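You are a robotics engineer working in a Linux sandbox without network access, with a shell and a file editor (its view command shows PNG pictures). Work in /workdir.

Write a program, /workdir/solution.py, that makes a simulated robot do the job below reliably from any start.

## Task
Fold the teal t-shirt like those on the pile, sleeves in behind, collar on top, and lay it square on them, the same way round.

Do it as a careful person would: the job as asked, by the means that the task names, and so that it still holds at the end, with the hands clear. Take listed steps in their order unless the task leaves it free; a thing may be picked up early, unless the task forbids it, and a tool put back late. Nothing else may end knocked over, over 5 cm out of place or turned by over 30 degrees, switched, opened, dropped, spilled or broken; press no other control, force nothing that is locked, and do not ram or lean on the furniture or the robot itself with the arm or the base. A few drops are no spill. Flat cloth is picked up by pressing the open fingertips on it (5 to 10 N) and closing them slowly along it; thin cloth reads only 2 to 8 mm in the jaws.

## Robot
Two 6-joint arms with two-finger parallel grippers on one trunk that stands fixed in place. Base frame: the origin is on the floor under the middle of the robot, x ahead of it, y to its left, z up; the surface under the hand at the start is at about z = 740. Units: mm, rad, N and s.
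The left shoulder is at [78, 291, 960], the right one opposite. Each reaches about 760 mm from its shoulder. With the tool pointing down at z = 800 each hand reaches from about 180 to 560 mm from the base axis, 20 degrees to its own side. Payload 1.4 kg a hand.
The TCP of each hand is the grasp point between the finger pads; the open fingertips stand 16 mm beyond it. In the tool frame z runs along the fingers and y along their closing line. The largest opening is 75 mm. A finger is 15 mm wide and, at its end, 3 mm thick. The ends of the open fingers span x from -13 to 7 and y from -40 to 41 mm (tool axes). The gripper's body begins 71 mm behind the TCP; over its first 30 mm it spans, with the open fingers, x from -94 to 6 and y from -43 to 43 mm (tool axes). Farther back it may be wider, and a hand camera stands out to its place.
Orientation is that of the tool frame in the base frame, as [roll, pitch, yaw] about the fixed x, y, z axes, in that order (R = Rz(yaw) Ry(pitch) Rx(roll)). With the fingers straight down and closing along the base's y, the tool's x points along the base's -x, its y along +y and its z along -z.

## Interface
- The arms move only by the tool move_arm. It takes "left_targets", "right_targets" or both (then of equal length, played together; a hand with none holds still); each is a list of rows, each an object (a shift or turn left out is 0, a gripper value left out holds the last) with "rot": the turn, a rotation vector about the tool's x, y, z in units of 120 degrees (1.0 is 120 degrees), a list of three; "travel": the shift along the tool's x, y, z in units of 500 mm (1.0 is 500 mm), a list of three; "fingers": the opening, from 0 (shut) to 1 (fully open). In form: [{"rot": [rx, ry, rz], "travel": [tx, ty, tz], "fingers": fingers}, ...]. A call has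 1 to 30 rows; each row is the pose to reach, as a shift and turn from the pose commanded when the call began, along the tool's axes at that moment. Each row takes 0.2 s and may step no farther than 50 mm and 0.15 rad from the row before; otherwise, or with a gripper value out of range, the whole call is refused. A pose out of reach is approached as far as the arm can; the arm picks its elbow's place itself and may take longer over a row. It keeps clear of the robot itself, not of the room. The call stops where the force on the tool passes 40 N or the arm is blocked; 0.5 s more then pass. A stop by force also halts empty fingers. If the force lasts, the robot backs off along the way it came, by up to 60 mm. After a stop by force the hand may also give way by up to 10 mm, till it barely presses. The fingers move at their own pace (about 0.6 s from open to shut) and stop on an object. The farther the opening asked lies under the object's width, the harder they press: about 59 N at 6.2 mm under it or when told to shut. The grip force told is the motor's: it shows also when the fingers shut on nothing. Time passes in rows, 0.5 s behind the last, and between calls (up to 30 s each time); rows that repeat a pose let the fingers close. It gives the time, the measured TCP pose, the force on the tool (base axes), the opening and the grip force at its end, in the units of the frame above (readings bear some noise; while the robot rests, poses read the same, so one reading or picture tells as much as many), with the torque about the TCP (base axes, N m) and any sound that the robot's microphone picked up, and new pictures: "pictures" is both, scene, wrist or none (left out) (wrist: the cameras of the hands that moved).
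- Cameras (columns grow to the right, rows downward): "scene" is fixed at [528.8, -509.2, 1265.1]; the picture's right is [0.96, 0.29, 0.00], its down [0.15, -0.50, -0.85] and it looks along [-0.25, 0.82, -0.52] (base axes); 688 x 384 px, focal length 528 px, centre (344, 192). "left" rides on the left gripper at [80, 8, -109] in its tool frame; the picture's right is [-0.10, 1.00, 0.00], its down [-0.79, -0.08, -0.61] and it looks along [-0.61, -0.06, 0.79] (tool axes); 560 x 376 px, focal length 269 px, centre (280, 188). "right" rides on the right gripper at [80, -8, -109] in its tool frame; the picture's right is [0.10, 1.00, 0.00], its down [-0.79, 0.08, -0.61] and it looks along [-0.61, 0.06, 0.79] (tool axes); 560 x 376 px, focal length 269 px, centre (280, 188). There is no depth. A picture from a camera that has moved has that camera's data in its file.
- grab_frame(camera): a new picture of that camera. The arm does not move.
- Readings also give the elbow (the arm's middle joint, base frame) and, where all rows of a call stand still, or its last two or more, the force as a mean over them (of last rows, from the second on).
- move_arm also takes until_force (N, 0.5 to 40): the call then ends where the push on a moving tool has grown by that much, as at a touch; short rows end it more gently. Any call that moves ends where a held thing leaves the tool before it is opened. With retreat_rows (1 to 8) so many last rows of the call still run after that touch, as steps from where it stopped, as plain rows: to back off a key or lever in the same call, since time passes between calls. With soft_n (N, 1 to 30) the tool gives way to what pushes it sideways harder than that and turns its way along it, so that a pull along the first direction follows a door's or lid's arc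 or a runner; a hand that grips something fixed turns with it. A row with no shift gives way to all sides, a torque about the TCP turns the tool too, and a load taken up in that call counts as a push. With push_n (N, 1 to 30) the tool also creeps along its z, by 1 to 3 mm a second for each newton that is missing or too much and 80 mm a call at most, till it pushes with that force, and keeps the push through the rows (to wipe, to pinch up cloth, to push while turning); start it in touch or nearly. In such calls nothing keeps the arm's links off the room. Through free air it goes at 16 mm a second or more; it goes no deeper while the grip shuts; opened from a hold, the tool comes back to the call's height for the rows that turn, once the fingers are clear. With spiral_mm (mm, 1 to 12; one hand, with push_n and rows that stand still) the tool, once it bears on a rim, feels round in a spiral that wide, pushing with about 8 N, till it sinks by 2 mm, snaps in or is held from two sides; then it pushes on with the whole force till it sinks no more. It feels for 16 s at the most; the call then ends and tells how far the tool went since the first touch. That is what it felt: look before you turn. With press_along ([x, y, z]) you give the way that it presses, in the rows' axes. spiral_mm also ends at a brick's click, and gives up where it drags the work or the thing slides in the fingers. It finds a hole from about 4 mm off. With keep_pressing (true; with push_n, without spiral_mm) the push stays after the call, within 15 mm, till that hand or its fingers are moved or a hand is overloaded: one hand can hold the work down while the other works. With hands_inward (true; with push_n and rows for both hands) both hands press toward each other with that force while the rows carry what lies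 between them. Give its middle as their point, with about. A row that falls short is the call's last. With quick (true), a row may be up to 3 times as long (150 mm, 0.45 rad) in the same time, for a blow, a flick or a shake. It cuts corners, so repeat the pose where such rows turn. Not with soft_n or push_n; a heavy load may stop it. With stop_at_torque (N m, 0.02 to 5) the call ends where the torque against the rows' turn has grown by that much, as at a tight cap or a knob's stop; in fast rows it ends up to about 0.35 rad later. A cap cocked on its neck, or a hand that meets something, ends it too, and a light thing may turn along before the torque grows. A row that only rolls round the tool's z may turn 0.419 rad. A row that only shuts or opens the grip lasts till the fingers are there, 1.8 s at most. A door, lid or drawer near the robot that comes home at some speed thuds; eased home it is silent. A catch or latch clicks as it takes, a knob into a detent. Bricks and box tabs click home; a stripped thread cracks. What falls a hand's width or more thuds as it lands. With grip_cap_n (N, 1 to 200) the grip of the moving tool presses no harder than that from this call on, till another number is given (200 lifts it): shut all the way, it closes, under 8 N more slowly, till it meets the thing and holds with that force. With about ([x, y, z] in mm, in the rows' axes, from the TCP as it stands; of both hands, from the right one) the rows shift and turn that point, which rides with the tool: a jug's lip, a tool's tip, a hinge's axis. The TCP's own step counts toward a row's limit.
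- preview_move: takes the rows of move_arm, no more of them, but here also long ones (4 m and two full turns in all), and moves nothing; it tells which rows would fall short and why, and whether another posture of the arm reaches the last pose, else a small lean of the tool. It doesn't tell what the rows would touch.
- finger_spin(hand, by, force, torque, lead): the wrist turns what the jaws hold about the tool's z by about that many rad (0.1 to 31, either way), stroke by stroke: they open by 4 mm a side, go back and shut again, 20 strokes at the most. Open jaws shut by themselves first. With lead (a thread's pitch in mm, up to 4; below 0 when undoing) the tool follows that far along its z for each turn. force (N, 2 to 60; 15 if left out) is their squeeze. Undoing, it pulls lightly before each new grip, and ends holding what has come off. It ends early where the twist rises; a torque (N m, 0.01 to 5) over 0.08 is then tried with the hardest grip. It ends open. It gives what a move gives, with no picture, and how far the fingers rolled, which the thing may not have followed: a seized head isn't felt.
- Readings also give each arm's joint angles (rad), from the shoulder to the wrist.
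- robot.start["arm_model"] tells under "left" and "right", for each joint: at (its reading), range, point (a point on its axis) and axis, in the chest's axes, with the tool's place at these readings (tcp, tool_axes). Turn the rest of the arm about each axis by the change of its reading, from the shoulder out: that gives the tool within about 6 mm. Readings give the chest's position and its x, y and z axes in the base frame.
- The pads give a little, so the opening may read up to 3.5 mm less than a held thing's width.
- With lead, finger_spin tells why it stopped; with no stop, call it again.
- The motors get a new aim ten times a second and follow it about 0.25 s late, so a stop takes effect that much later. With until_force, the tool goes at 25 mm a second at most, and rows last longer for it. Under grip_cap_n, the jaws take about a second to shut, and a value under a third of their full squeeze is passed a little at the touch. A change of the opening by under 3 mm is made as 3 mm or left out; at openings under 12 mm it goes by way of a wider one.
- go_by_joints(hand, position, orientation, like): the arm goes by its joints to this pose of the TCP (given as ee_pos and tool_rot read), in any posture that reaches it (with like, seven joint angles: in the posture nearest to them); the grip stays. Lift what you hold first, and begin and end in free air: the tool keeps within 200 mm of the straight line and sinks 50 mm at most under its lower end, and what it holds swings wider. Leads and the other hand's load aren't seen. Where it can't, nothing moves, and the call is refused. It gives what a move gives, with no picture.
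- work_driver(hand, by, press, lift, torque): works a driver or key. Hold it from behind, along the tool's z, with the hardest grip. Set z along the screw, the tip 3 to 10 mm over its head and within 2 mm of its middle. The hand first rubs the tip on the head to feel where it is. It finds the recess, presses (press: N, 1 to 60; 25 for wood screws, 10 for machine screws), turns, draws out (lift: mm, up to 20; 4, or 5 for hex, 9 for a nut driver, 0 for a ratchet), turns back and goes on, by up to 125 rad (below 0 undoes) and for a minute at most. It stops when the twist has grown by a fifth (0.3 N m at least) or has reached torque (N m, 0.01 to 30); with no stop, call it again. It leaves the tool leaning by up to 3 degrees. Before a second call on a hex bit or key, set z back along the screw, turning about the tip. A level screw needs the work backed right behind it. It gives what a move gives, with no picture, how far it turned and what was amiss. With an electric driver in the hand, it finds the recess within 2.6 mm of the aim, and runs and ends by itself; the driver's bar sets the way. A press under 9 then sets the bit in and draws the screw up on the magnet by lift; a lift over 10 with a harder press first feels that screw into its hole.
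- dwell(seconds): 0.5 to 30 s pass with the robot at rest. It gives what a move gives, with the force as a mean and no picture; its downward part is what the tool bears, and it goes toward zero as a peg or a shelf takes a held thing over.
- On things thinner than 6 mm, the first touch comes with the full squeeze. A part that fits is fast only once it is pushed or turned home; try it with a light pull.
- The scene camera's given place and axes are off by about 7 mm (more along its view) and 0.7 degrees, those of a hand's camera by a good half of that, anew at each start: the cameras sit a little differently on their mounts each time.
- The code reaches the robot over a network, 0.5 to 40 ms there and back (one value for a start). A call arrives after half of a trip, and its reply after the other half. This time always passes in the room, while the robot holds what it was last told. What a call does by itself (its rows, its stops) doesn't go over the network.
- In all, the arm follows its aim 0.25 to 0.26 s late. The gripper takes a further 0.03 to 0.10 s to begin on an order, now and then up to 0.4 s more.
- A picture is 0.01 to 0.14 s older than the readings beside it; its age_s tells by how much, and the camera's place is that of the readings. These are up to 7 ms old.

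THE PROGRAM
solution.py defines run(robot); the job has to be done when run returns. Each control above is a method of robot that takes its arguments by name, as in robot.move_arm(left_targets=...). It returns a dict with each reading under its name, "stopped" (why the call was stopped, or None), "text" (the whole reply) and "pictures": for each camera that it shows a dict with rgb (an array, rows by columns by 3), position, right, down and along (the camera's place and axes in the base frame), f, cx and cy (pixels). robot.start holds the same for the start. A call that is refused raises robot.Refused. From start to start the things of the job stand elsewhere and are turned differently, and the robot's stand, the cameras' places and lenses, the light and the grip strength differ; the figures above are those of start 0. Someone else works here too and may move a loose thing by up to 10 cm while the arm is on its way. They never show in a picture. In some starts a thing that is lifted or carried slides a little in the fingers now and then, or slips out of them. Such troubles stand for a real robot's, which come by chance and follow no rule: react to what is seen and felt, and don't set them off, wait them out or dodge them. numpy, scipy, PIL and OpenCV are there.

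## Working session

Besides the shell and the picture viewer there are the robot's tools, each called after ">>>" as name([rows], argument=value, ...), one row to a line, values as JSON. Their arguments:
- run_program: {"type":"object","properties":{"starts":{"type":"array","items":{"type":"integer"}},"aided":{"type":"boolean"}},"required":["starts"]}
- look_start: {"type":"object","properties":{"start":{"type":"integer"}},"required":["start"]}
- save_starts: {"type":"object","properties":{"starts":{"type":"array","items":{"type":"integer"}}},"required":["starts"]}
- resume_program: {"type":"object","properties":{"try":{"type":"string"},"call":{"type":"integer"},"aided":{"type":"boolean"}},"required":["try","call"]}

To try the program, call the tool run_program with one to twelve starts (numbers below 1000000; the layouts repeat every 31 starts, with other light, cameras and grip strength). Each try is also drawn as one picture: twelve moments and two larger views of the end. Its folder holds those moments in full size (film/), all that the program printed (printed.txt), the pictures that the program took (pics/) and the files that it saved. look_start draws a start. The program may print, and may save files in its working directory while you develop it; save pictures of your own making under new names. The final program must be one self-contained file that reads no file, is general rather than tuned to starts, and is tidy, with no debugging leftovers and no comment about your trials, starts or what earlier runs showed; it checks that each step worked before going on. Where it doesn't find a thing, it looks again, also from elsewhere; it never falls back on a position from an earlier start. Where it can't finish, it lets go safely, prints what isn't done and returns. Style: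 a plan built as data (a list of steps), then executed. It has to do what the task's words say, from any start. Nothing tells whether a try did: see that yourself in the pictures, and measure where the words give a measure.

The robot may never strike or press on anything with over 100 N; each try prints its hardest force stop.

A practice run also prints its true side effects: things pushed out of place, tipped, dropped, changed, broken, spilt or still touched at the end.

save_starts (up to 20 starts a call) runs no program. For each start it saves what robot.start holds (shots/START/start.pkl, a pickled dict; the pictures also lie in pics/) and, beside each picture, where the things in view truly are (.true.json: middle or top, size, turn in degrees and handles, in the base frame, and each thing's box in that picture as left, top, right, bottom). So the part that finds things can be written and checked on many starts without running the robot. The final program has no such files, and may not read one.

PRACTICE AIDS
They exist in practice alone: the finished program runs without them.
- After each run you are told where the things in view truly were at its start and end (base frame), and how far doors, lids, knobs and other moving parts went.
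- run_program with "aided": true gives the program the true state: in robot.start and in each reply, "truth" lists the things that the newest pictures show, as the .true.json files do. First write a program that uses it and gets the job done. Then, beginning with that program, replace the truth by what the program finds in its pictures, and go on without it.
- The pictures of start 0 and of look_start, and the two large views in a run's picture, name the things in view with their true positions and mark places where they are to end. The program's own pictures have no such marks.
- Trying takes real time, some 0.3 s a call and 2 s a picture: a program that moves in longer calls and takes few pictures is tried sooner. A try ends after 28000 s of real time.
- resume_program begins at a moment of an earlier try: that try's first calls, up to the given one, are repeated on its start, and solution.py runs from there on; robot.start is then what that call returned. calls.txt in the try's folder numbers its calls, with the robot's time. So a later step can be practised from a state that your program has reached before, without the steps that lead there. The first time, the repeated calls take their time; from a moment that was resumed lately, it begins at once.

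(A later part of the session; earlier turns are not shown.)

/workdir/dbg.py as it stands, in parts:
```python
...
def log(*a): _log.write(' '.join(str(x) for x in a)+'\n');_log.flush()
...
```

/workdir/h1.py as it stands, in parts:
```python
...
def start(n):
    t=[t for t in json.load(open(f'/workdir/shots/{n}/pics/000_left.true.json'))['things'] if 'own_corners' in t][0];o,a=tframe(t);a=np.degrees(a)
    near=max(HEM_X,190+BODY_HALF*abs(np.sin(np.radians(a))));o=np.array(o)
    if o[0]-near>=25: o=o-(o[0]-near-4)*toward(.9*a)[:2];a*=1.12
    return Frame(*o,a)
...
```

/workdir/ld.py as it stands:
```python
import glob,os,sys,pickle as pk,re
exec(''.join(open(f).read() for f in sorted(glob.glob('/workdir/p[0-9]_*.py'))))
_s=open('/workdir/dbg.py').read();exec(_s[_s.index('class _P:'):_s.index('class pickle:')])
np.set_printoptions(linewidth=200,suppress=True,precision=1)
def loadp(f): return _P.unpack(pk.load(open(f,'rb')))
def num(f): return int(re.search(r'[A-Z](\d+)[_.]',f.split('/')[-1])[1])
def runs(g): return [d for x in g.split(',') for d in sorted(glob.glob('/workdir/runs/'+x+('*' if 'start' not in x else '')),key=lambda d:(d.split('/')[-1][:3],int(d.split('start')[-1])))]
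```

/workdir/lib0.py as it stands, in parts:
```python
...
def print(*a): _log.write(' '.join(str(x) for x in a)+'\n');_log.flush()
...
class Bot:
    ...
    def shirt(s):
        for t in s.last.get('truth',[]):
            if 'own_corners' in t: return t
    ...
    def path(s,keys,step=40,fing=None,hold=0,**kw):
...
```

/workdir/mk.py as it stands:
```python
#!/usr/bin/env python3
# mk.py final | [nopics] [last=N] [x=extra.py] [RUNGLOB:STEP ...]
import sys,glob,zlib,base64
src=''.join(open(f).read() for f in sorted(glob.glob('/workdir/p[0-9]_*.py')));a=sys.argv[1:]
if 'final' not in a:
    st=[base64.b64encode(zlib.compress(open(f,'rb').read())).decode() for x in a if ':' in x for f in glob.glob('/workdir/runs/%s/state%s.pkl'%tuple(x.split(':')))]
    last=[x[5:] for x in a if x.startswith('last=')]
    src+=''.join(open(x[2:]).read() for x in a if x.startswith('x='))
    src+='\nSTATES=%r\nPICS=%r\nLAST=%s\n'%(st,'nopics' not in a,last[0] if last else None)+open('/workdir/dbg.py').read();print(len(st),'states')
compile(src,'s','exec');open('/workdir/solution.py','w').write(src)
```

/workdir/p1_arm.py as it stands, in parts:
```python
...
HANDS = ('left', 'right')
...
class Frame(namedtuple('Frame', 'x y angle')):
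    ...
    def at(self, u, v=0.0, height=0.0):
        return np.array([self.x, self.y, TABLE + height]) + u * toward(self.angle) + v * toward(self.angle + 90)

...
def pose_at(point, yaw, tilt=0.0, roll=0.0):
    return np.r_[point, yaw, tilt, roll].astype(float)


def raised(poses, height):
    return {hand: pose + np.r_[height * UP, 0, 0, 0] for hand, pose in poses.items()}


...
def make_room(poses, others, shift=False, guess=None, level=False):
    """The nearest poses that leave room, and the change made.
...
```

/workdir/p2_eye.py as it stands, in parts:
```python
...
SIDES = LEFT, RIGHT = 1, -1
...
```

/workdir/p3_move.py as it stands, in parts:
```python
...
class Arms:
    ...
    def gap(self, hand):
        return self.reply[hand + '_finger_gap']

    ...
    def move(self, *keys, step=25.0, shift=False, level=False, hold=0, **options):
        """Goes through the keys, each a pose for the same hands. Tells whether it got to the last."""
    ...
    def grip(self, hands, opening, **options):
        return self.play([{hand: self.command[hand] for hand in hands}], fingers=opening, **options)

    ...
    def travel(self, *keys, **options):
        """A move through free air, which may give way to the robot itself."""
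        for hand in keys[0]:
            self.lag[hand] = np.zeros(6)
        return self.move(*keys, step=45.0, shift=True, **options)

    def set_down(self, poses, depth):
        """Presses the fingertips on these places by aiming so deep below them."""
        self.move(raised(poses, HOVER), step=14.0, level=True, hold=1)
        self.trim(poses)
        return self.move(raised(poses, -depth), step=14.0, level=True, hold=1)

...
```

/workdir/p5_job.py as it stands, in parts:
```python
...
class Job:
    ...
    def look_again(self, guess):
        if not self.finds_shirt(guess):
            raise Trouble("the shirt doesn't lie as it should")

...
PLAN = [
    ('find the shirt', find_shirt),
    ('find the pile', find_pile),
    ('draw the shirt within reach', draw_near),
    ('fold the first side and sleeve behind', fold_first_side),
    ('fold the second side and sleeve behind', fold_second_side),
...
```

```bash
cd /workdir; cat > z10.py <<'E'
from ld import *
R=[]
for d in runs(sys.argv[1]):
    if not os.path.exists(d+'/log.txt'): continue
    lg=open(d+'/log.txt').read()
    for st in sys.argv[2]:
        if 'END '+st not in lg or 'STEP '+st not in lg: continue
        part=lg.split('STEP '+st)[1].split('END '+st)[0];ls=part.split('\n')
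        rows=[re.findall(r'\| ([lr]) (\S+) lag (\S+) F(\S+) g([\d.]+)',l) for l in ls];rows=[m for m in rows if m]
        ks=[i for i,m in enumerate(rows) if len(m)==2 and all(float(x[4])<12 for x in m) and float(m[0][1].split(',')[2])>850]
        if not ks: continue
        k=ks[0];top=re.findall(r'top (\S+) ',part)[-1]
        for j,x in enumerate(rows[k]):
            gs=[y for m in rows[:k] for y in m if y[0]==x[0] and float(y[4])<12]
            R.append((float(gs[-1][4]),'%s %s %s%d grips %s top-gap %s  z %s  pose %s F %s'%(d[-11:],st,x[0],j,[y[4] for y in gs],x[4],top,gs[0][1],gs[0][3]),len(gs)))
print(len(R),np.histogram([r[0] for r in R],[0,2,2.5,2.75,3,3.25,3.5,4,4.5,9])[0])
for r in sorted(R):
    if r[0]<float(sys.argv[3]) or r[2]>1: print(r[1])
E
python3 z10.py 047,048,049,051,052,053,055,058,060,061 DE 3.25
```

```text
480 [  0   9  15  11  64  72 146 121  42]
/058_start3 E r1 grips ['2.0'] top-gap 2.0  z 776.0  pose 251,64,744,0,-12,1 F 1,-1,10
/048_start0 D l1 grips ['1.8', '2.1'] top-gap 2.1  z 767.0  pose 271,-100,745,24,-23,-1 F 3,0,8
058_start13 D l1 grips ['2.2'] top-gap 2.2  z 763.0  pose 262,-91,743,23,-22,-2 F -2,5,8
048_start16 E r0 grips ['2.3'] top-gap 2.3  z 763.0  pose 634,-8,746,3,40,1 F -3,-1,6
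/048_start4 E r0 grips ['2.4'] top-gap 2.4  z 765.0  pose 630,-56,748,1,37,0 F -4,-2,6
048_start12 E r0 grips ['2.4'] top-gap 2.4  z 769.0  pose 632,77,747,19,48,1 F -3,-2,5
052_start30 E r0 grips ['2.4'] top-gap 2.4  z 763.0  pose 628,-63,743,-0,34,1 F -6,-3,6
058_start13 D r0 grips ['2.4'] top-gap 2.4  z 763.0  pose 632,-17,746,15,37,1 F -6,-3,7
060_start55 E r0 grips ['2.4'] top-gap 2.4  z 765.0  pose 622,-62,744,-1,33,0 F -6,-2,6
/048_start8 D r0 grips ['2.5'] top-gap 2.3  z 760.0  pose 617,47,748,14,43,1 F 1,1,6
/049_start2 D r0 grips ['2.5'] top-gap 2.5  z 759.0  pose 646,-154,748,-6,35,1 F -4,-1,6
047_start18 D l1 grips ['2.5'] top-gap 2.5  z 766.0  pose 284,-99,744,40,-29,-2 F 0,2,9
048_start18 E r0 grips ['2.5'] top-gap 2.5  z 765.0  pose 630,40,746,4,42,1 F -4,-2,5
049_start18 E r0 grips ['2.5'] top-gap 2.5  z 765.0  pose 629,35,746,3,41,1 F -5,-4,6
055_start11 D l1 grips ['2.5'] top-gap 2.5  z 763.0  pose 242,-74,743,5,-14,-1 F 2,2,10
/048_start4 D l0 grips ['2.6'] top-gap 2.6  z 759.0  pose 635,-10,747,5,47,-1 F -7,3,5
/048_start9 D l0 grips ['2.6'] top-gap 2.6  z 761.0  pose 622,-39,745,-2,43,-1 F 2,-2,6
/048_start9 E r0 grips ['2.6'] top-gap 2.6  z 764.0  pose 621,-68,744,-2,35,0 F 0,0,6
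/052_start9 E r0 grips ['2.6'] top-gap 2.6  z 764.0  pose 621,-77,744,-1,34,-0 F -7,-3,5
048_start23 E r0 grips ['2.6'] top-gap 2.6  z 763.0  pose 630,-14,743,2,37,1 F 3,2,6
060_start59 D l0 grips ['2.6'] top-gap 2.5  z 759.0  pose 616,12,745,7,38,-1 F -4,3,6
048_start13 E r0 grips ['2.7'] top-gap 2.7  z 766.0  pose 630,67,748,17,45,1 F -4,-2,6
060_start34 D l1 grips ['2.7'] top-gap 2.7  z 758.0  pose 261,-59,743,26,-21,-1 F -2,4,8
061_start78 D r1 grips ['2.7'] top-gap 2.3  z 773.0  pose 236,-40,743,7,-17,0 F 3,-1,12
/049_start2 D l1 grips ['2.8'] top-gap 2.8  z 759.0  pose 272,-120,743,-5,-11,-1 F 2,-1,6
047_start12 E r0 grips ['2.8'] top-gap 2.4  z 769.0  pose 634,74,746,19,48,1 F -6,-4,5
049_start18 E l1 grips ['2.8'] top-gap 2.8  z 765.0  pose 252,23,743,2,-11,-1 F -1,2,13
052_start30 E l1 grips ['2.8'] top-gap 2.8  z 763.0  pose 259,-58,741,-0,-11,-1 F 1,3,9
053_start28 D l0 grips ['2.8'] top-gap 2.4  z 760.0  pose 614,12,743,7,37,-1 F -6,4,5
058_start19 E r0 grips ['2.8'] top-gap 2.8  z 775.0  pose 626,-68,746,-2,34,1 F -0,0,6
061_start62 E l0 grips ['2.8'] top-gap 2.8  z 764.0  pose 620,64,744,3,30,-1 F -1,-0,6
/047_start8 E l0 grips ['2.9'] top-gap 2.9  z 765.0  pose 622,68,746,2,34,-1 F -2,0,7
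/053_start3 D r0 grips ['2.9'] top-gap 2.7  z 759.0  pose 632,12,747,17,40,1 F -7,-4,7
051_start27 D l0 grips ['2.9'] top-gap 2.9  z 760.0  pose 584,87,743,13,23,-1 F 3,-2,8
061_start72 E r1 grips ['2.9'] top-gap 2.2  z 779.0  pose 254,54,743,1,-12,1 F 3,0,10
/048_start0 D r0 grips ['2.4', '3.0'] top-gap 3.0  z 767.0  pose 642,-29,745,13,37,0 F -2,-0,6
/049_start0 D r0 grips ['3.0'] top-gap 3.0  z 761.0  pose 641,-31,744,13,37,1 F 3,1,6
/052_start9 E l1 grips ['3.0'] top-gap 3.0  z 764.0  pose 248,-65,740,-1,-14,-1 F -1,4,8
048_start23 D r1 grips ['3.0'] top-gap 3.0  z 759.0  pose 238,29,742,15,-21,1 F -1,-3,9
049_start13 E l1 grips ['3.0'] top-gap 3.0  z 765.0  pose 256,46,742,1,-11,-1 F 1,1,13
049_start16 E l1 grips ['3.0'] top-gap 3.0  z 765.0  pose 262,-28,741,3,-12,-1 F 1,1,10
049_start23 D r1 grips ['3.0'] top-gap 3.0  z 761.0  pose 235,29,743,15,-22,1 F -0,-2,9
051_start13 D r0 grips ['3.0'] top-gap 3.0  z 758.0  pose 635,-18,746,16,37,1 F -6,-4,6
051_start16 E r0 grips ['3.0'] top-gap 3.0  z 763.0  pose 631,-61,746,2,36,1 F -2,-1,7
053_start28 D r1 grips ['3.0'] top-gap 3.0  z 760.0  pose 243,-34,744,8,-16,1 F 0,-2,13
055_start11 D r0 grips ['3.0'] top-gap 3.0  z 763.0  pose 614,-44,746,5,35,1 F -6,-3,8
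055_start13 D r0 grips ['3.0'] top-gap 3.0  z 760.0  pose 634,-19,746,15,37,1 F -1,-1,6
055_start13 E l0 grips ['3.0'] top-gap 3.0  z 764.0  pose 620,54,743,2,33,-1 F -1,0,6
058_start13 E l0 grips ['3.0'] top-gap 3.0  z 767.0  pose 618,57,743,3,32,-1 F -4,2,7
060_start34 D r0 grips ['3.0'] top-gap 3.0  z 758.0  pose 628,14,747,18,39,1 F -3,-2,5
060_start53 D r0 grips ['3.0'] top-gap 3.0  z 760.0  pose 633,-22,747,-0,44,0 F 0,1,6
061_start80 D l1 grips ['3.0'] top-gap 3.0  z 760.0  pose 256,-77,742,10,-13,-1 F -1,4,10
/047_start2 D r0 grips ['3.1'] top-gap 3.1  z 760.0  pose 647,-154,748,-6,35,1 F -3,-0,7
/048_start8 E l0 grips ['3.1'] top-gap 3.1  z 763.0  pose 624,62,745,3,34,-1 F 2,-3,5
/049_start4 D l0 grips ['3.1'] top-gap 3.1  z 762.0  pose 631,-8,747,5,46,-1 F -4,2,5
/049_start4 D r1 grips ['3.1'] top-gap 3.1  z 762.0  pose 262,-44,743,7,-9,1 F -1,-2,12
/049_start8 E r1 grips ['3.1'] top-gap 3.1  z 767.0  pose 247,64,741,2,-15,1 F 1,-0,8
/053_start3 D l1 grips ['3.1'] top-gap 2.9  z 759.0  pose 265,-58,743,25,-20,-1 F -2,3,10
049_start18 D l0 grips ['3.1'] top-gap 3.1  z 762.0  pose 592,163,743,16,21,-0 F -1,0,10
052_start19 D l0 grips ['3.1'] top-gap 3.1  z 760.0  pose 636,29,745,-4,36,-1 F -2,2,6
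052_start19 E r0 grips ['3.1'] top-gap 3.1  z 763.0  pose 630,-64,747,-1,36,1 F -7,-2,6
052_start22 E l0 grips ['3.1'] top-gap 3.1  z 762.0  pose 619,72,747,1,33,-0 F -6,2,7
052_start22 E r1 grips ['3.1'] top-gap 3.1  z 762.0  pose 249,58,742,1,-14,1 F 1,-0,9
053_start11 E r1 grips ['3.1'] top-gap 3.1  z 763.0  pose 242,61,743,-0,-18,1 F -2,-2,10
053_start18 E l0 grips ['3.1'] top-gap 3.1  z 764.0  pose 621,64,745,1,31,-1 F -7,2,5
053_start29 D r0 grips ['3.1'] top-gap 3.1  z 758.0  pose 638,8,748,-3,45,1 F -6,-5,6
053_start30 D l0 grips ['3.1'] top-gap 3.1  z 763.0  pose 641,-44,747,-6,48,-1 F -2,0,5
055_start18 E l0 grips ['3.1'] top-gap 3.1  z 762.0  pose 615,74,745,3,29,-1 F -2,1,5
055_start29 D r0 grips ['3.1'] top-gap 3.1  z 760.0  pose 639,7,749,-3,45,1 F -5,-4,5
058_start18 E l0 grips ['3.1'] top-gap 3.1  z 762.0  pose 619,69,745,3,31,-1 F -2,1,6
058_start19 E l1 grips ['3.1'] top-gap 2.8  z 775.0  pose 247,-49,740,-2,-16,-1 F -1,3,9
060_start44 D r0 grips ['3.1'] top-gap 2.9  z 759.0  pose 629,-27,746,14,37,0 F -4,-3,7
/047_start8 D r0 grips ['3.2'] top-gap 3.2  z 759.0  pose 615,44,747,14,42,1 F -6,-4,6
/048_start8 E r1 grips ['3.2'] top-gap 3.2  z 763.0  pose 244,65,742,2,-16,1 F 1,-1,8
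/049_start8 D r0 grips ['3.2'] top-gap 3.2  z 759.0  pose 616,46,748,14,42,0 F -3,-2,6
047_start12 D r1 grips ['3.2'] top-gap 3.2  z 767.0  pose 266,220,745,-40,-28,2 F -3,-4,6
048_start12 D r1 grips ['3.2'] top-gap 2.4  z 765.0  pose 266,222,745,-41,-28,1 F -2,-3,6
048_start13 D r1 grips ['3.2'] top-gap 3.2  z 766.0  pose 251,50,745,23,-14,1 F 4,2,10
049_start12 D r1 grips ['3.2'] top-gap 2.4  z 764.0  pose 265,221,744,-40,-27,2 F -2,-2,7
049_start12 E r0 grips ['3.2'] top-gap 3.2  z 768.0  pose 638,83,747,24,50,1 F -4,-4,4
051_start24 E r0 grips ['3.2'] top-gap 3.2  z 764.0  pose 625,-61,744,-0,37,0 F -3,-2,6
052_start13 D r0 grips ['3.2'] top-gap 3.2  z 762.0  pose 633,-16,746,16,36,1 F -0,-0,7
052_start13 E l0 grips ['3.2'] top-gap 3.2  z 765.0  pose 621,58,743,3,33,-1 F -5,2,5
052_start13 E r1 grips ['3.2'] top-gap 3.2  z 765.0  pose 246,35,744,3,-17,-0 F -0,-3,11
052_start17 E r0 grips ['3.2'] top-gap 3.2  z 763.0  pose 623,-62,744,-1,32,1 F 1,1,7
053_start22 D r0 grips ['3.2'] top-gap 3.1  z 758.0  pose 634,-25,747,-1,42,1 F -3,1,7
053_start22 E l0 grips ['3.2'] top-gap 3.2  z 764.0  pose 622,73,747,1,33,-0 F -1,1,7
053_start28 E r0 grips ['3.2'] top-gap 3.2  z 767.0  pose 624,-66,745,-1,33,1 F -6,-2,7
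055_start13 D l1 grips ['3.2'] top-gap 3.2  z 760.0  pose 265,-94,743,24,-23,-2 F -0,3,9
055_start17 D r1 grips ['3.2'] top-gap 3.2  z 761.0  pose 209,-24,743,-1,-26,-0 F 1,-3,12
055_start22 D l1 grips ['3.2'] top-gap 3.2  z 761.0  pose 262,-19,746,-2,-9,-1 F 3,0,11
058_start22 E l0 grips ['3.2'] top-gap 3.1  z 764.0  pose 622,69,746,1,33,-1 F -3,0,7
060_start38 E r0 grips ['3.2'] top-gap 3.2  z 765.0  pose 633,-63,743,-2,34,1 F -4,-3,4
060_start45 D r0 grips ['3.2'] top-gap 3.2  z 758.0  pose 633,25,747,0,48,1 F -5,-3,7
060_start55 E l1 grips ['3.2'] top-gap 3.0  z 765.0  pose 251,-51,743,-1,-13,-1 F 0,2,10
060_start57 D r0 grips ['3.2'] top-gap 3.2  z 760.0  pose 632,-6,747,11,39,1 F -4,-2,7
061_start72 D r0 grips ['3.2'] top-gap 3.2  z 760.0  pose 640,14,747,9,42,1 F -2,-2,6
061_start88 D r0 grips ['3.2'] top-gap 3.2  z 758.0  pose 634,0,747,12,40,1 F -2,-0,6
061_start90 E r0 grips ['3.2'] top-gap 3.2  z 768.0  pose 632,-58,746,0,37,1 F -3,-0,6
```

```bash
cd /workdir; cat > x7.py <<'E'

def experiment(job):
    arms=job.arms;fr=job.shirt.frame;rng=np.random.default_rng(int(job.arms.robot.start['left_ee_pos'][0]*10))
    V=[(.55,18,30),(.72,18,30),(.55,11,30),(.55,18,14),(.42,18,30),(.55,26,30)]
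    for n,k in enumerate(np.r_[rng.permutation(6),rng.permutation(6)]):
        op,depth,u=V[k];v=rng.uniform(100,120)
        poses={h:pose_at(fr.at(u,s*v),fr.angle,-8) for h,s in zip(HANDS,SIDES)}
        poses=raised(make_room(raised(poses,-depth),{},level=True)[0],depth)
        arms.travel(raised(poses,60),fingers=op)
        arms.set_down(poses,depth);F=[arms.reply[h+'_wrist_force'][2] for h in HANDS]
        t=arms.reply['clock'];arms.grip(poses,0);g=[arms.gap(h) for h in HANDS];t=arms.reply['clock']-t
        arms.move(raised(poses,60),step=30.,fingers=0,hold=1);g2=[arms.gap(h) for h in HANDS]
        arms.move(raised(poses,-5),step=30.,fingers=0)
        arms.grip(poses,op)
        log('RES',n,k,*g,*g2,*F,'%.1f'%t,*['%.0f'%poses[h][4] for h in HANDS])
        if n%4==3:
            arms.travel(raised(poses,100));job.look_again(job.shirt);fr=job.shirt.frame
PLAN[3:]=[('experiment',experiment)]
E
./mk.py nopics x=x7.py
```

```text
0 states
```

>>> run_program(starts=[3,13,19,72,73,62,63,64,66,84,34,55], aided=true)

```text
start 3: the program ran to its end; ended at 202 s after 103 calls; force stops 0; side effects: none; picture: runs/062_start3/film.png
truly, at the start (base frame, mm): teal t-shirt middle [463.0, 67.0, 742.0], its own corners (two of the hem, then the upper outer ends) [[201.0, 179.0, 742.0], [273.0, -146.0, 742.0], [630.0, -154.0, 743.0], [520.0, 339.0, 743.0]], the middle of its top edge [661.0, 112.0, 742.0], 100% lying open; folded teal t-shirt middle [461.0, -310.0, 771.0], turned -69.0 degrees; folded teal t-shirt middle [469.0, -301.0, 750.0], turned -72.0 degrees
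truly, at the end (base frame, mm): teal t-shirt middle [403.0, 54.0, 744.0], its own corners (two of the hem, then the upper outer ends) [[175.0, 124.0, 742.0], [238.0, -88.0, 753.0], [553.0, -172.0, 742.0], [455.0, 318.0, 741.0]], the middle of its top edge [597.0, 91.0, 742.0], 91% lying open; folded teal t-shirt middle [461.0, -310.0, 771.0], turned -69.0 degrees; folded teal t-shirt middle [469.0, -301.0, 750.0], turned -72.0 degrees

start 13: the program ran to its end; ended at 135 s after 75 calls; force stops 0; side effects: none; picture: runs/062_start13/film.png
truly, at the start (base frame, mm): teal t-shirt middle [501.0, 47.0, 742.0], its own corners (two of the hem, then the upper outer ends) [[226.0, 125.0, 742.0], [339.0, -188.0, 742.0], [694.0, -151.0, 743.0], [523.0, 324.0, 743.0]], the middle of its top edge [692.0, 116.0, 742.0], 100% lying open; folded teal t-shirt middle [325.0, -325.0, 771.0], turned -80.0 degrees; folded teal t-shirt middle [336.0, -313.0, 750.0], turned -83.0 degrees
truly, at the end (base frame, mm): teal t-shirt middle [410.0, 27.0, 744.0], its own corners (two of the hem, then the upper outer ends) [[182.0, 99.0, 742.0], [248.0, -122.0, 747.0], [558.0, -197.0, 744.0], [460.0, 285.0, 742.0]], the middle of its top edge [607.0, 65.0, 742.0], 91% lying open; folded teal t-shirt middle [325.0, -325.0, 771.0], turned -80.0 degrees; folded teal t-shirt middle [336.0, -313.0, 750.0], turned -83.0 degrees
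Stopped, as the shirt doesn't lie as it should. Not done: experiment.

start 19: the program ran to its end; ended at 129 s after 77 calls; force stops 0; side effects: none; picture: runs/062_start19/film.png
truly, at the start (base frame, mm): teal t-shirt middle [521.0, -55.0, 742.0], its own corners (two of the hem, then the upper outer ends) [[300.0, 125.0, 742.0], [280.0, -207.0, 742.0], [620.0, -314.0, 743.0], [651.0, 189.0, 743.0]], the middle of its top edge [724.0, -68.0, 742.0], 100% lying open
truly, at the end (base frame, mm): teal t-shirt middle [416.0, -43.0, 744.0], its own corners (two of the hem, then the upper outer ends) [[206.0, 51.0, 742.0], [225.0, -175.0, 743.0], [518.0, -294.0, 742.0], [517.0, 201.0, 741.0]], the middle of its top edge [615.0, -45.0, 742.0], 91% lying open
Stopped, as the shirt doesn't lie as it should. Not done: experiment.

start 72: the program ran to its end; ended at 197 s after 99 calls; force stops 0; side effects: none; picture: runs/062_start72/film.png
truly, at the start (base frame, mm): teal t-shirt middle [456.0, 73.0, 742.0], its own corners (two of the hem, then the upper outer ends) [[211.0, 218.0, 742.0], [240.0, -113.0, 742.0], [592.0, -169.0, 743.0], [548.0, 334.0, 743.0]], the middle of its top edge [658.0, 90.0, 742.0], 100% lying open; folded teal t-shirt middle [394.0, -312.0, 771.0], turned -100.0 degrees; folded teal t-shirt middle [404.0, -315.0, 750.0], turned -103.0 degrees
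truly, at the end (base frame, mm): teal t-shirt middle [376.0, 69.0, 744.0], its own corners (two of the hem, then the upper outer ends) [[143.0, 145.0, 735.0], [237.0, -89.0, 742.0], [521.0, -152.0, 749.0], [417.0, 326.0, 741.0]], the middle of its top edge [570.0, 109.0, 742.0], 90% lying open; folded teal t-shirt middle [394.0, -312.0, 771.0], turned -100.0 degrees; folded teal t-shirt middle [404.0, -315.0, 750.0], turned -103.0 degrees
Stopped, as the shirt doesn't lie as it should. Not done: experiment.

start 73: the program ran to its end; ended at 136 s after 69 calls; force stops 1, the hardest at 40 N; side effects: none; picture: runs/062_start73/film.png
truly, at the start (base frame, mm): teal t-shirt middle [437.0, 27.0, 742.0], its own corners (two of the hem, then the upper outer ends) [[197.0, 181.0, 742.0], [215.0, -151.0, 742.0], [565.0, -219.0, 743.0], [538.0, 285.0, 743.0]], the middle of its top edge [640.0, 38.0, 742.0], 100% lying open; folded teal t-shirt middle [281.0, -466.0, 771.0], turned -107.0 degrees; folded teal t-shirt middle [291.0, -465.0, 750.0], turned -109.0 degrees
truly, at the end (base frame, mm): teal t-shirt middle [399.0, 36.0, 745.0], its own corners (two of the hem, then the upper outer ends) [[174.0, 135.0, 742.0], [228.0, -103.0, 741.0], [522.0, -204.0, 742.0], [477.0, 289.0, 741.0]], the middle of its top edge [597.0, 51.0, 742.0], 90% lying open
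Stopped, as the shirt doesn't lie as it should. Not done: experiment.

start 62: the program ran to its end; ended at 138 s after 76 calls; force stops 0; side effects: none; picture: runs/062_start62/film.png
truly, at the start (base frame, mm): teal t-shirt middle [488.0, 23.0, 742.0], its own corners (two of the hem, then the upper outer ends) [[236.0, 156.0, 742.0], [282.0, -174.0, 742.0], [637.0, -211.0, 743.0], [567.0, 289.0, 743.0]], the middle of its top edge [689.0, 51.0, 742.0], 100% lying open; folded teal t-shirt middle [380.0, -452.0, 771.0], turned -90.0 degrees; folded teal t-shirt middle [390.0, -449.0, 750.0], turned -92.0 degrees
truly, at the end (base frame, mm): teal t-shirt middle [417.0, 23.0, 745.0], its own corners (two of the hem, then the upper outer ends) [[200.0, 94.0, 733.0], [278.0, -122.0, 742.0], [554.0, -206.0, 744.0], [471.0, 275.0, 742.0]], the middle of its top edge [612.0, 53.0, 742.0], 87% lying open
Stopped, as the shirt doesn't lie as it should. Not done: experiment.

start 63: the program ran to its end; ended at 209 s after 103 calls; force stops 0; side effects: none; picture: runs/062_start63/film.png
truly, at the start (base frame, mm): teal t-shirt middle [507.0, -10.0, 742.0], its own corners (two of the hem, then the upper outer ends) [[286.0, 170.0, 742.0], [266.0, -163.0, 742.0], [607.0, -269.0, 743.0], [637.0, 235.0, 743.0]], the middle of its top edge [710.0, -22.0, 742.0], 100% lying open; folded teal t-shirt middle [409.0, -442.0, 771.0], turned -101.0 degrees; folded teal t-shirt middle [418.0, -444.0, 750.0], turned -104.0 degrees
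truly, at the end (base frame, mm): teal t-shirt middle [409.0, -18.0, 745.0], its own corners (two of the hem, then the upper outer ends) [[211.0, 93.0, 749.0], [230.0, -114.0, 741.0], [500.0, -264.0, 741.0], [516.0, 229.0, 745.0]], the middle of its top edge [606.0, -22.0, 742.0], 89% lying open; folded teal t-shirt middle [409.0, -442.0, 771.0], turned -101.0 degrees; folded teal t-shirt middle [418.0, -444.0, 750.0], turned -104.0 degrees

start 64: the program ran to its end; ended at 170 s after 96 calls; force stops 1, the hardest at 40 N; side effects: none; picture: runs/062_start64/film.png
truly, at the start (base frame, mm): teal t-shirt middle [482.0, -57.0, 742.0], its own corners (two of the hem, then the upper outer ends) [[271.0, 135.0, 742.0], [233.0, -196.0, 742.0], [568.0, -320.0, 743.0], [624.0, 181.0, 743.0]], the middle of its top edge [684.0, -79.0, 742.0], 100% lying open; folded teal t-shirt middle [432.0, -429.0, 771.0], turned -117.0 degrees; folded teal t-shirt middle [441.0, -425.0, 750.0], turned -120.0 degrees
truly, at the end (base frame, mm): teal t-shirt middle [416.0, -41.0, 745.0], its own corners (two of the hem, then the upper outer ends) [[239.0, 77.0, 742.0], [245.0, -136.0, 742.0], [495.0, -301.0, 743.0], [536.0, 196.0, 741.0]], the middle of its top edge [609.0, -60.0, 742.0], 90% lying open; folded teal t-shirt middle [432.0, -429.0, 771.0], turned -117.0 degrees; folded teal t-shirt middle [441.0, -425.0, 750.0], turned -120.0 degrees

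start 66: the program ran to its end; ended at 198 s after 96 calls; force stops 0; side effects: none; picture: runs/062_start66/film.png
truly, at the start (base frame, mm): teal t-shirt middle [471.0, -104.0, 742.0], its own corners (two of the hem, then the upper outer ends) [[219.0, 29.0, 742.0], [264.0, -301.0, 742.0], [619.0, -339.0, 743.0], [550.0, 161.0, 743.0]], the middle of its top edge [672.0, -77.0, 742.0], 100% lying open; folded teal t-shirt middle [429.0, -439.0, 771.0], turned -68.0 degrees; folded teal t-shirt middle [437.0, -431.0, 750.0], turned -70.0 degrees
truly, at the end (base frame, mm): teal t-shirt middle [409.0, -110.0, 744.0], its own corners (two of the hem, then the upper outer ends) [[192.0, -45.0, 744.0], [231.0, -235.0, 741.0], [541.0, -345.0, 746.0], [487.0, 146.0, 742.0]], the middle of its top edge [607.0, -92.0, 742.0], 91% lying open; folded teal t-shirt middle [429.0, -439.0, 771.0], turned -68.0 degrees; folded teal t-shirt middle [437.0, -431.0, 750.0], turned -70.0 degrees

start 84: the program ran to its end; ended at 175 s after 104 calls; force stops 0; side effects: none; picture: runs/062_start84/film.png
truly, at the start (base frame, mm): teal t-shirt middle [494.0, 66.0, 742.0], its own corners (two of the hem, then the upper outer ends) [[263.0, 233.0, 742.0], [262.0, -100.0, 742.0], [608.0, -186.0, 743.0], [609.0, 318.0, 743.0]], the middle of its top edge [697.0, 66.0, 742.0], 100% lying open; folded teal t-shirt middle [498.0, -373.0, 771.0], turned -116.0 degrees; folded teal t-shirt middle [507.0, -369.0, 750.0], turned -118.0 degrees
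truly, at the end (base frame, mm): teal t-shirt middle [392.0, 68.0, 744.0], its own corners (two of the hem, then the upper outer ends) [[170.0, 172.0, 742.0], [214.0, -58.0, 747.0], [510.0, -178.0, 743.0], [479.0, 319.0, 742.0]], the middle of its top edge [590.0, 77.0, 742.0], 92% lying open

start 34: the program ran to its end; ended at 179 s after 107 calls; force stops 1, the hardest at 40 N; side effects: none; picture: runs/062_start34/film.png
truly, at the start (base frame, mm): teal t-shirt middle [463.0, 68.0, 742.0], its own corners (two of the hem, then the upper outer ends) [[201.0, 179.0, 742.0], [273.0, -146.0, 742.0], [630.0, -154.0, 743.0], [520.0, 339.0, 743.0]], the middle of its top edge [661.0, 112.0, 742.0], 100% lying open; folded teal t-shirt middle [461.0, -309.0, 771.0], turned -69.0 degrees; folded teal t-shirt middle [469.0, -301.0, 750.0], turned -72.0 degrees
truly, at the end (base frame, mm): teal t-shirt middle [397.0, 56.0, 745.0], its own corners (two of the hem, then the upper outer ends) [[178.0, 125.0, 744.0], [251.0, -94.0, 741.0], [547.0, -164.0, 741.0], [435.0, 309.0, 741.0]], the middle of its top edge [592.0, 99.0, 742.0], 89% lying open; folded teal t-shirt middle [461.0, -309.0, 771.0], turned -69.0 degrees; folded teal t-shirt middle [469.0, -301.0, 750.0], turned -72.0 degrees
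Stopped, as the shirt doesn't lie as it should. Not done: experiment.

start 55: the program ran to its end; ended at 173 s after 96 calls; force stops 0; side effects: none; picture: runs/062_start55/film.png
truly, at the start (base frame, mm): teal t-shirt middle [416.0, -79.0, 742.0], its own corners (two of the hem, then the upper outer ends) [[191.0, 95.0, 742.0], [179.0, -237.0, 742.0], [522.0, -335.0, 743.0], [540.0, 169.0, 743.0]], the middle of its top edge [619.0, -86.0, 742.0], 100% lying open; folded teal t-shirt middle [439.0, -493.0, 771.0], turned -86.0 degrees; folded teal t-shirt middle [450.0, -487.0, 750.0], turned -89.0 degrees
truly, at the end (base frame, mm): teal t-shirt middle [354.0, -80.0, 744.0], its own corners (two of the hem, then the upper outer ends) [[157.0, 24.0, 751.0], [143.0, -165.0, 742.0], [421.0, -340.0, 742.0], [486.0, 153.0, 742.0]], the middle of its top edge [551.0, -106.0, 742.0], 90% lying open; folded teal t-shirt middle [439.0, -493.0, 771.0], turned -86.0 degrees; folded teal t-shirt middle [450.0, -487.0, 750.0], turned -89.0 degrees
```

```bash
cd /workdir; ls; wc -l p*.py; cat mk.py; grep -h RES runs/062_*/log.txt | head -150
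```

```text
col.py
coldata.pkl
colfit.py
colfit2.py
colfit3.py
cp.py
crop.py
cv.py
dbg.py
dry.py
e10.py
e11.py
e12.py
e13.py
e14.py
e15.py
e16.py
e17.py
e18.py
e19.py
e2.py
e20.py
e21.py
e22.py
e23.py
e24.py
e25.py
e26.py
e27.py
e28.py
e29.py
e3.py
e4.py
e5.py
e6.py
e7.py
e8.py
e9.py
f14.py
f16.py
f18.py
f25.py
f5.py
f8.py
ff.py
fit1.pkl
fit2.pkl
fs.py
ft.py
gg.py
gv.py
gw.py
h1.py
kin.py
ld.py
lg.sh
lib0.py
lib1.py
log.txt
m2.py
mk.py
mont.py
old_p4_049.txt
old_p4_055.txt
old_p4_058.txt
old_p5_058.txt
old_p5_060.txt
ov.py
p1_arm.py
p2_eye.py
p3_move.py
p4_push.py
p5_job.py
pics
rect.py
runs
shots
sl.py
solution.py
sq.py
start0
t1.py
t2.py
t3.py
t4.py
t5.py
top.py
tp.sh
tv.py
u1.py
u2.py
v0.py
v1.py
v2.py
v3.py
v4.py
v5.py
v6.py
w1.py
w2.py
w3.py
w4.py
w5.py
w6.py
w7.py
w8.py
x1.py
x2.py
x3.py
x4.py
x5.py
x6.py
x7.py
y1.py
y2.py
y3.py
y4.py
z1.py
z10.py
z2.py
z3.py
z4.py
z5.py
z6.py
z7.py
z8.py
z9.py
  247 p1_arm.py
  369 p2_eye.py
  115 p3_move.py
  119 p4_push.py
  456 p5_job.py
 1306 total
#!/usr/bin/env python3
# mk.py final | [nopics] [last=N] [x=extra.py] [RUNGLOB:STEP ...]
import sys,glob,zlib,base64
src=''.join(open(f).read() for f in sorted(glob.glob('/workdir/p[0-9]_*.py')));a=sys.argv[1:]
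if 'final' not in a:
    st=[base64.b64encode(zlib.compress(open(f,'rb').read())).decode() for x in a if ':' in x for f in glob.glob('/workdir/runs/%s/state%s.pkl'%tuple(x.split(':')))]
    last=[x[5:] for x in a if x.startswith('last=')]
    src+=''.join(open(x[2:]).read() for x in a if x.startswith('x='))
    src+='\nSTATES=%r\nPICS=%r\nLAST=%s\n'%(st,'nopics' not in a,last[0] if last else None)+open('/workdir/dbg.py').read();print(len(st),'states')
compile(src,'s','exec');open('/workdir/solution.py','w').write(src)
RES 0 4 4.6 4.6 4.3 4.3 13.3 18.1 5.5 -16 -8
RES 1 3 4.9 4.3 4.3 4.1 14.0 16.7 5.5 -20 -9
RES 2 0 4.3 4.6 3.8 4.6 13.7 17.8 5.5 -16 -8
RES 3 2 3.2 4.6 3.2 4.3 11.8 11.8 0.9 -14 -8
RES 4 1 5.7 3.5 3.8 3.5 11.5 13.2 5.6 -24 -13
RES 5 5 3.8 3.8 3.5 3.5 15.0 17.7 1.9 -27 -15
RES 6 0 4.9 3.5 4.6 3.5 12.0 15.2 5.5 -24 -14
RES 7 1 4.1 3.8 4.1 3.8 11.9 15.7 1.6 -25 -13
RES 0 1 6.5 6.5 6.5 5.9 13.1 20.2 5.5 -8 -8
RES 1 5 4.3 4.3 4.3 4.3 16.2 25.0 1.9 -8 -9
RES 2 0 4.3 4.3 4.3 4.3 12.6 19.3 0.9 -8 -8
RES 3 4 4.3 4.3 4.3 4.0 11.5 20.1 1.7 -8 -8
RES 4 3 3.4 2.5 3.4 2.5 10.3 16.9 1.1 -21 -22
RES 5 2 3.1 2.8 3.1 2.8 9.1 15.3 0.9 -14 -15
RES 6 5 3.7 3.7 3.7 3.7 14.3 21.5 0.9 -19 -20
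RES 7 0 3.7 5.6 3.7 5.0 10.7 18.4 5.5 -17 -18
RES 0 1 4.1 6.6 3.7 3.7 15.1 13.2 5.6 -16 -8
RES 1 2 3.2 3.6 3.1 3.6 11.6 9.7 5.6 -13 -8
RES 2 4 4.1 4.4 3.7 4.1 16.7 12.6 5.6 -16 -8
RES 3 3 3.9 4.6 3.9 4.6 15.7 14.0 2.0 -20 -9
RES 4 5 3.6 4.2 3.4 4.2 16.8 17.6 2.2 -25 -15
RES 5 0 4.4 5.3 4.2 5.1 15.5 14.3 5.5 -23 -13
RES 6 0 3.7 4.1 3.7 4.1 13.1 13.2 2.0 -23 -13
RES 7 1 5.6 4.4 5.4 4.2 12.4 13.6 5.6 -23 -13
RES 8 3 4.6 3.2 4.2 3.2 13.4 14.0 5.6 -29 -21
RES 9 2 3.9 4.2 3.6 4.1 9.3 11.3 5.6 -20 -14
RES 10 5 5.1 4.2 4.8 4.2 16.0 17.0 5.5 -30 -18
RES 11 4 4.1 4.2 3.9 4.2 12.7 14.3 1.8 -27 -17
RES 0 5 4.5 5.1 4.2 4.8 21.5 18.5 5.5 -17 -8
RES 1 4 3.6 3.9 3.6 3.9 17.1 13.6 1.9 -15 -8
RES 2 2 4.2 5.7 4.2 5.7 12.5 9.8 5.5 -13 -8
RES 3 0 4.5 5.1 4.5 4.8 15.5 14.0 1.9 -15 -8
RES 4 3 4.5 3.6 4.2 3.6 10.4 13.8 5.5 -28 -18
RES 5 1 4.5 7.2 4.5 6.6 13.6 12.9 5.5 -24 -13
RES 6 0 4.2 4.5 4.2 4.5 13.2 13.7 0.9 -24 -13
RES 7 2 4.2 4.2 4.2 4.2 10.7 11.1 1.1 -20 -11
RES 8 4 3.6 2.1 3.3 2.1 12.0 12.3 5.5 -28 -16
RES 9 1 4.8 3.0 4.8 3.0 12.0 14.0 1.5 -27 -17
RES 10 5 4.5 3.0 4.2 3.0 14.6 16.7 1.1 -30 -18
RES 11 3 3.6 2.4 3.3 2.4 20.3 12.7 1.1 -14 -20
RES 0 1 4.8 4.0 4.6 4.0 13.2 17.8 5.6 -18 -20
RES 1 4 4.8 4.4 4.4 4.0 12.4 18.4 5.5 -18 -20
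RES 2 5 4.8 4.8 4.4 3.6 14.7 20.1 5.5 -20 -23
RES 3 3 4.0 4.0 4.0 3.6 11.1 16.3 5.5 -22 -25
RES 4 0 4.4 5.2 4.4 4.4 11.3 10.2 5.6 -28 -29
RES 5 2 4.4 5.2 4.4 4.8 11.0 12.3 5.6 -18 -18
RES 6 1 6.4 3.8 6.2 3.8 11.1 10.1 2.3 -27 -29
RES 7 2 6.6 4.4 6.6 4.4 12.9 13.6 5.5 -19 -18
RES 8 4 4.6 0.0 4.4 0.0 15.4 22.9 2.4 -18 -15
RES 9 0 4.4 2.0 4.4 2.0 13.5 23.2 2.0 -18 -15
RES 10 5 4.8 1.8 4.6 1.8 12.7 18.2 1.9 -31 -26
RES 11 3 0.0 0.0 0.0 0.0 2.0 2.0 1.0 -9 -9
RES 0 2 3.7 4.3 3.7 2.8 12.8 10.3 5.6 -10 -8
RES 1 3 4.0 4.3 4.0 4.3 15.3 15.0 2.0 -16 -8
RES 2 0 4.7 4.3 4.3 4.0 15.5 12.7 5.5 -11 -8
RES 3 1 7.1 4.0 4.3 4.0 15.6 13.1 5.5 -11 -8
RES 4 4 4.3 1.9 4.3 1.9 14.0 13.5 1.7 -19 -11
RES 5 5 4.0 2.2 4.0 1.9 16.7 17.8 1.0 -22 -12
RES 6 4 4.3 3.4 4.3 3.1 15.3 15.1 5.5 -19 -11
RES 7 1 4.7 2.2 4.7 2.2 14.4 15.0 1.4 -20 -11
RES 0 1 4.8 6.5 4.8 3.1 17.0 17.0 5.5 -8 -9
RES 1 4 3.4 3.6 3.4 3.4 16.4 17.4 1.7 -8 -9
RES 2 0 4.8 5.5 4.6 2.9 16.1 17.2 5.6 -8 -9
RES 3 2 5.5 4.6 5.5 4.4 11.5 13.7 5.6 -8 -8
RES 4 5 4.2 3.6 4.0 3.6 18.6 19.3 5.5 -17 -19
RES 5 3 3.4 4.0 3.1 4.0 12.9 14.4 5.6 -19 -21
RES 6 0 4.8 4.8 4.6 4.8 14.7 16.2 5.5 -15 -17
RES 7 1 4.6 5.5 4.2 5.2 14.4 16.7 5.6 -15 -17
RES 8 5 4.2 4.2 4.0 4.2 15.7 16.8 5.5 -20 -23
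RES 9 2 4.2 4.8 4.0 4.6 10.0 11.2 5.5 -16 -17
RES 10 4 4.2 4.6 4.2 4.4 13.5 13.1 5.5 -18 -21
RES 11 3 3.1 4.8 3.1 4.6 11.0 12.9 5.5 -23 -25
RES 0 5 3.2 5.3 3.2 4.6 16.1 25.5 5.5 -8 -8
RES 1 0 4.6 4.1 4.1 4.1 13.5 17.5 5.5 -8 -8
RES 2 2 4.4 4.1 4.4 4.1 9.1 14.4 0.9 -8 -8
RES 3 1 6.2 6.7 4.6 6.0 12.3 19.0 5.5 -8 -8
RES 4 4 3.9 2.1 3.7 2.1 12.6 18.5 1.0 -9 -16
RES 5 3 3.2 1.8 3.2 1.8 12.9 16.5 1.1 -14 -21
RES 6 3 3.7 3.2 3.7 3.2 13.6 16.8 0.9 -14 -20
RES 7 0 4.6 3.7 4.6 3.7 13.8 17.6 2.0 -9 -16
RES 8 1 3.9 2.5 3.9 2.5 12.9 14.9 1.8 -15 -21
RES 9 5 4.6 4.1 4.6 3.5 16.7 20.2 5.5 -17 -23
RES 10 2 3.7 2.5 3.7 2.5 7.8 13.9 1.5 -14 -17
RES 11 4 3.5 1.4 3.5 1.4 11.5 16.8 0.9 -15 -21
RES 0 3 4.2 4.8 4.2 4.0 10.5 18.7 5.5 -13 -8
RES 1 4 4.2 4.0 4.0 3.8 11.4 18.3 5.6 -8 -8
RES 2 2 3.0 4.5 3.0 4.0 7.9 12.2 5.6 -8 -8
RES 3 1 3.2 8.0 3.2 3.0 9.7 18.1 5.5 -8 -8
RES 4 5 3.5 4.0 3.5 3.8 13.9 23.9 5.6 -19 -13
RES 5 0 4.8 4.2 4.8 4.0 11.4 18.2 5.6 -17 -12
RES 6 4 4.0 5.0 3.8 5.0 9.9 20.7 5.6 -17 -12
RES 7 0 4.0 4.2 3.8 4.0 9.8 18.7 5.6 -17 -12
RES 8 3 3.8 2.5 3.5 2.5 9.9 17.1 5.5 -25 -19
RES 9 1 6.5 4.5 3.8 4.5 10.9 21.3 5.6 -20 -15
RES 10 5 4.5 4.5 4.5 4.2 13.2 21.6 2.1 -23 -17
RES 11 2 4.5 3.5 4.5 3.5 8.1 13.7 1.1 -17 -13
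RES 0 1 5.0 3.6 5.0 3.2 22.1 13.2 5.6 -10 -8
RES 1 2 4.0 3.6 3.6 3.2 16.4 11.2 5.5 -8 -8
RES 2 3 5.4 4.3 3.2 4.3 19.0 14.2 5.5 -14 -10
RES 3 5 4.3 4.3 4.3 4.3 26.6 17.1 5.5 -11 -8
RES 4 0 4.3 4.3 4.3 4.3 16.7 13.1 5.5 -20 -14
RES 5 4 3.6 4.0 3.6 4.0 17.9 13.6 1.7 -20 -14
RES 6 4 4.3 3.2 4.0 3.2 18.0 14.9 5.6 -20 -14
RES 7 1 3.6 7.6 3.6 6.8 16.2 14.2 5.6 -20 -15
RES 8 2 4.0 4.0 4.0 4.0 15.3 7.6 1.9 -20 -15
RES 9 3 4.3 2.5 4.0 2.5 13.0 12.0 5.6 -31 -23
RES 10 0 4.7 5.0 4.3 5.0 16.8 14.9 5.5 -26 -18
RES 11 5 5.8 4.3 5.0 4.3 17.2 16.6 5.5 -29 -20
RES 0 1 6.8 6.2 6.4 3.6 16.4 12.9 5.5 -16 -13
RES 1 0 4.2 3.6 4.0 3.6 16.2 14.3 5.5 -16 -13
RES 2 5 5.0 4.8 4.8 3.2 22.5 17.0 5.5 -18 -14
RES 3 4 3.8 3.2 3.8 3.0 17.5 14.3 0.9 -16 -13
RES 4 3 4.2 3.0 4.0 2.6 11.6 11.2 5.5 -27 -24
RES 5 2 4.0 2.8 4.0 2.6 12.9 9.7 1.9 -19 -17
RES 6 5 3.8 3.8 3.8 3.8 16.6 14.7 5.5 -25 -22
RES 7 2 3.8 2.4 3.8 2.4 13.0 9.1 0.9 -19 -17
RES 0 3 3.3 3.0 3.3 3.0 19.4 14.5 2.2 -10 -11
RES 1 2 5.7 4.5 3.0 4.2 15.2 11.5 5.6 -8 -8
RES 2 4 6.0 4.2 5.1 4.2 18.6 14.3 5.6 -8 -8
RES 3 5 5.1 4.2 4.2 4.2 25.5 18.2 5.6 -8 -8
RES 4 0 3.6 3.9 3.6 3.9 20.6 14.3 1.9 -14 -15
RES 5 1 4.8 4.5 4.8 4.5 19.7 11.5 2.2 -14 -15
RES 6 3 4.2 4.2 3.9 4.2 17.7 11.8 2.0 -19 -19
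RES 7 5 3.9 4.2 3.9 4.2 21.0 17.2 2.0 -16 -17
RES 8 0 4.2 3.6 4.2 3.6 17.1 12.0 0.9 -23 -21
RES 9 4 4.2 3.9 3.9 3.9 15.3 12.9 2.1 -23 -21
RES 10 1 3.9 3.9 3.9 3.6 15.3 11.8 1.5 -23 -21
RES 11 2 3.9 3.9 3.9 3.9 14.5 11.6 1.2 -19 -18
```

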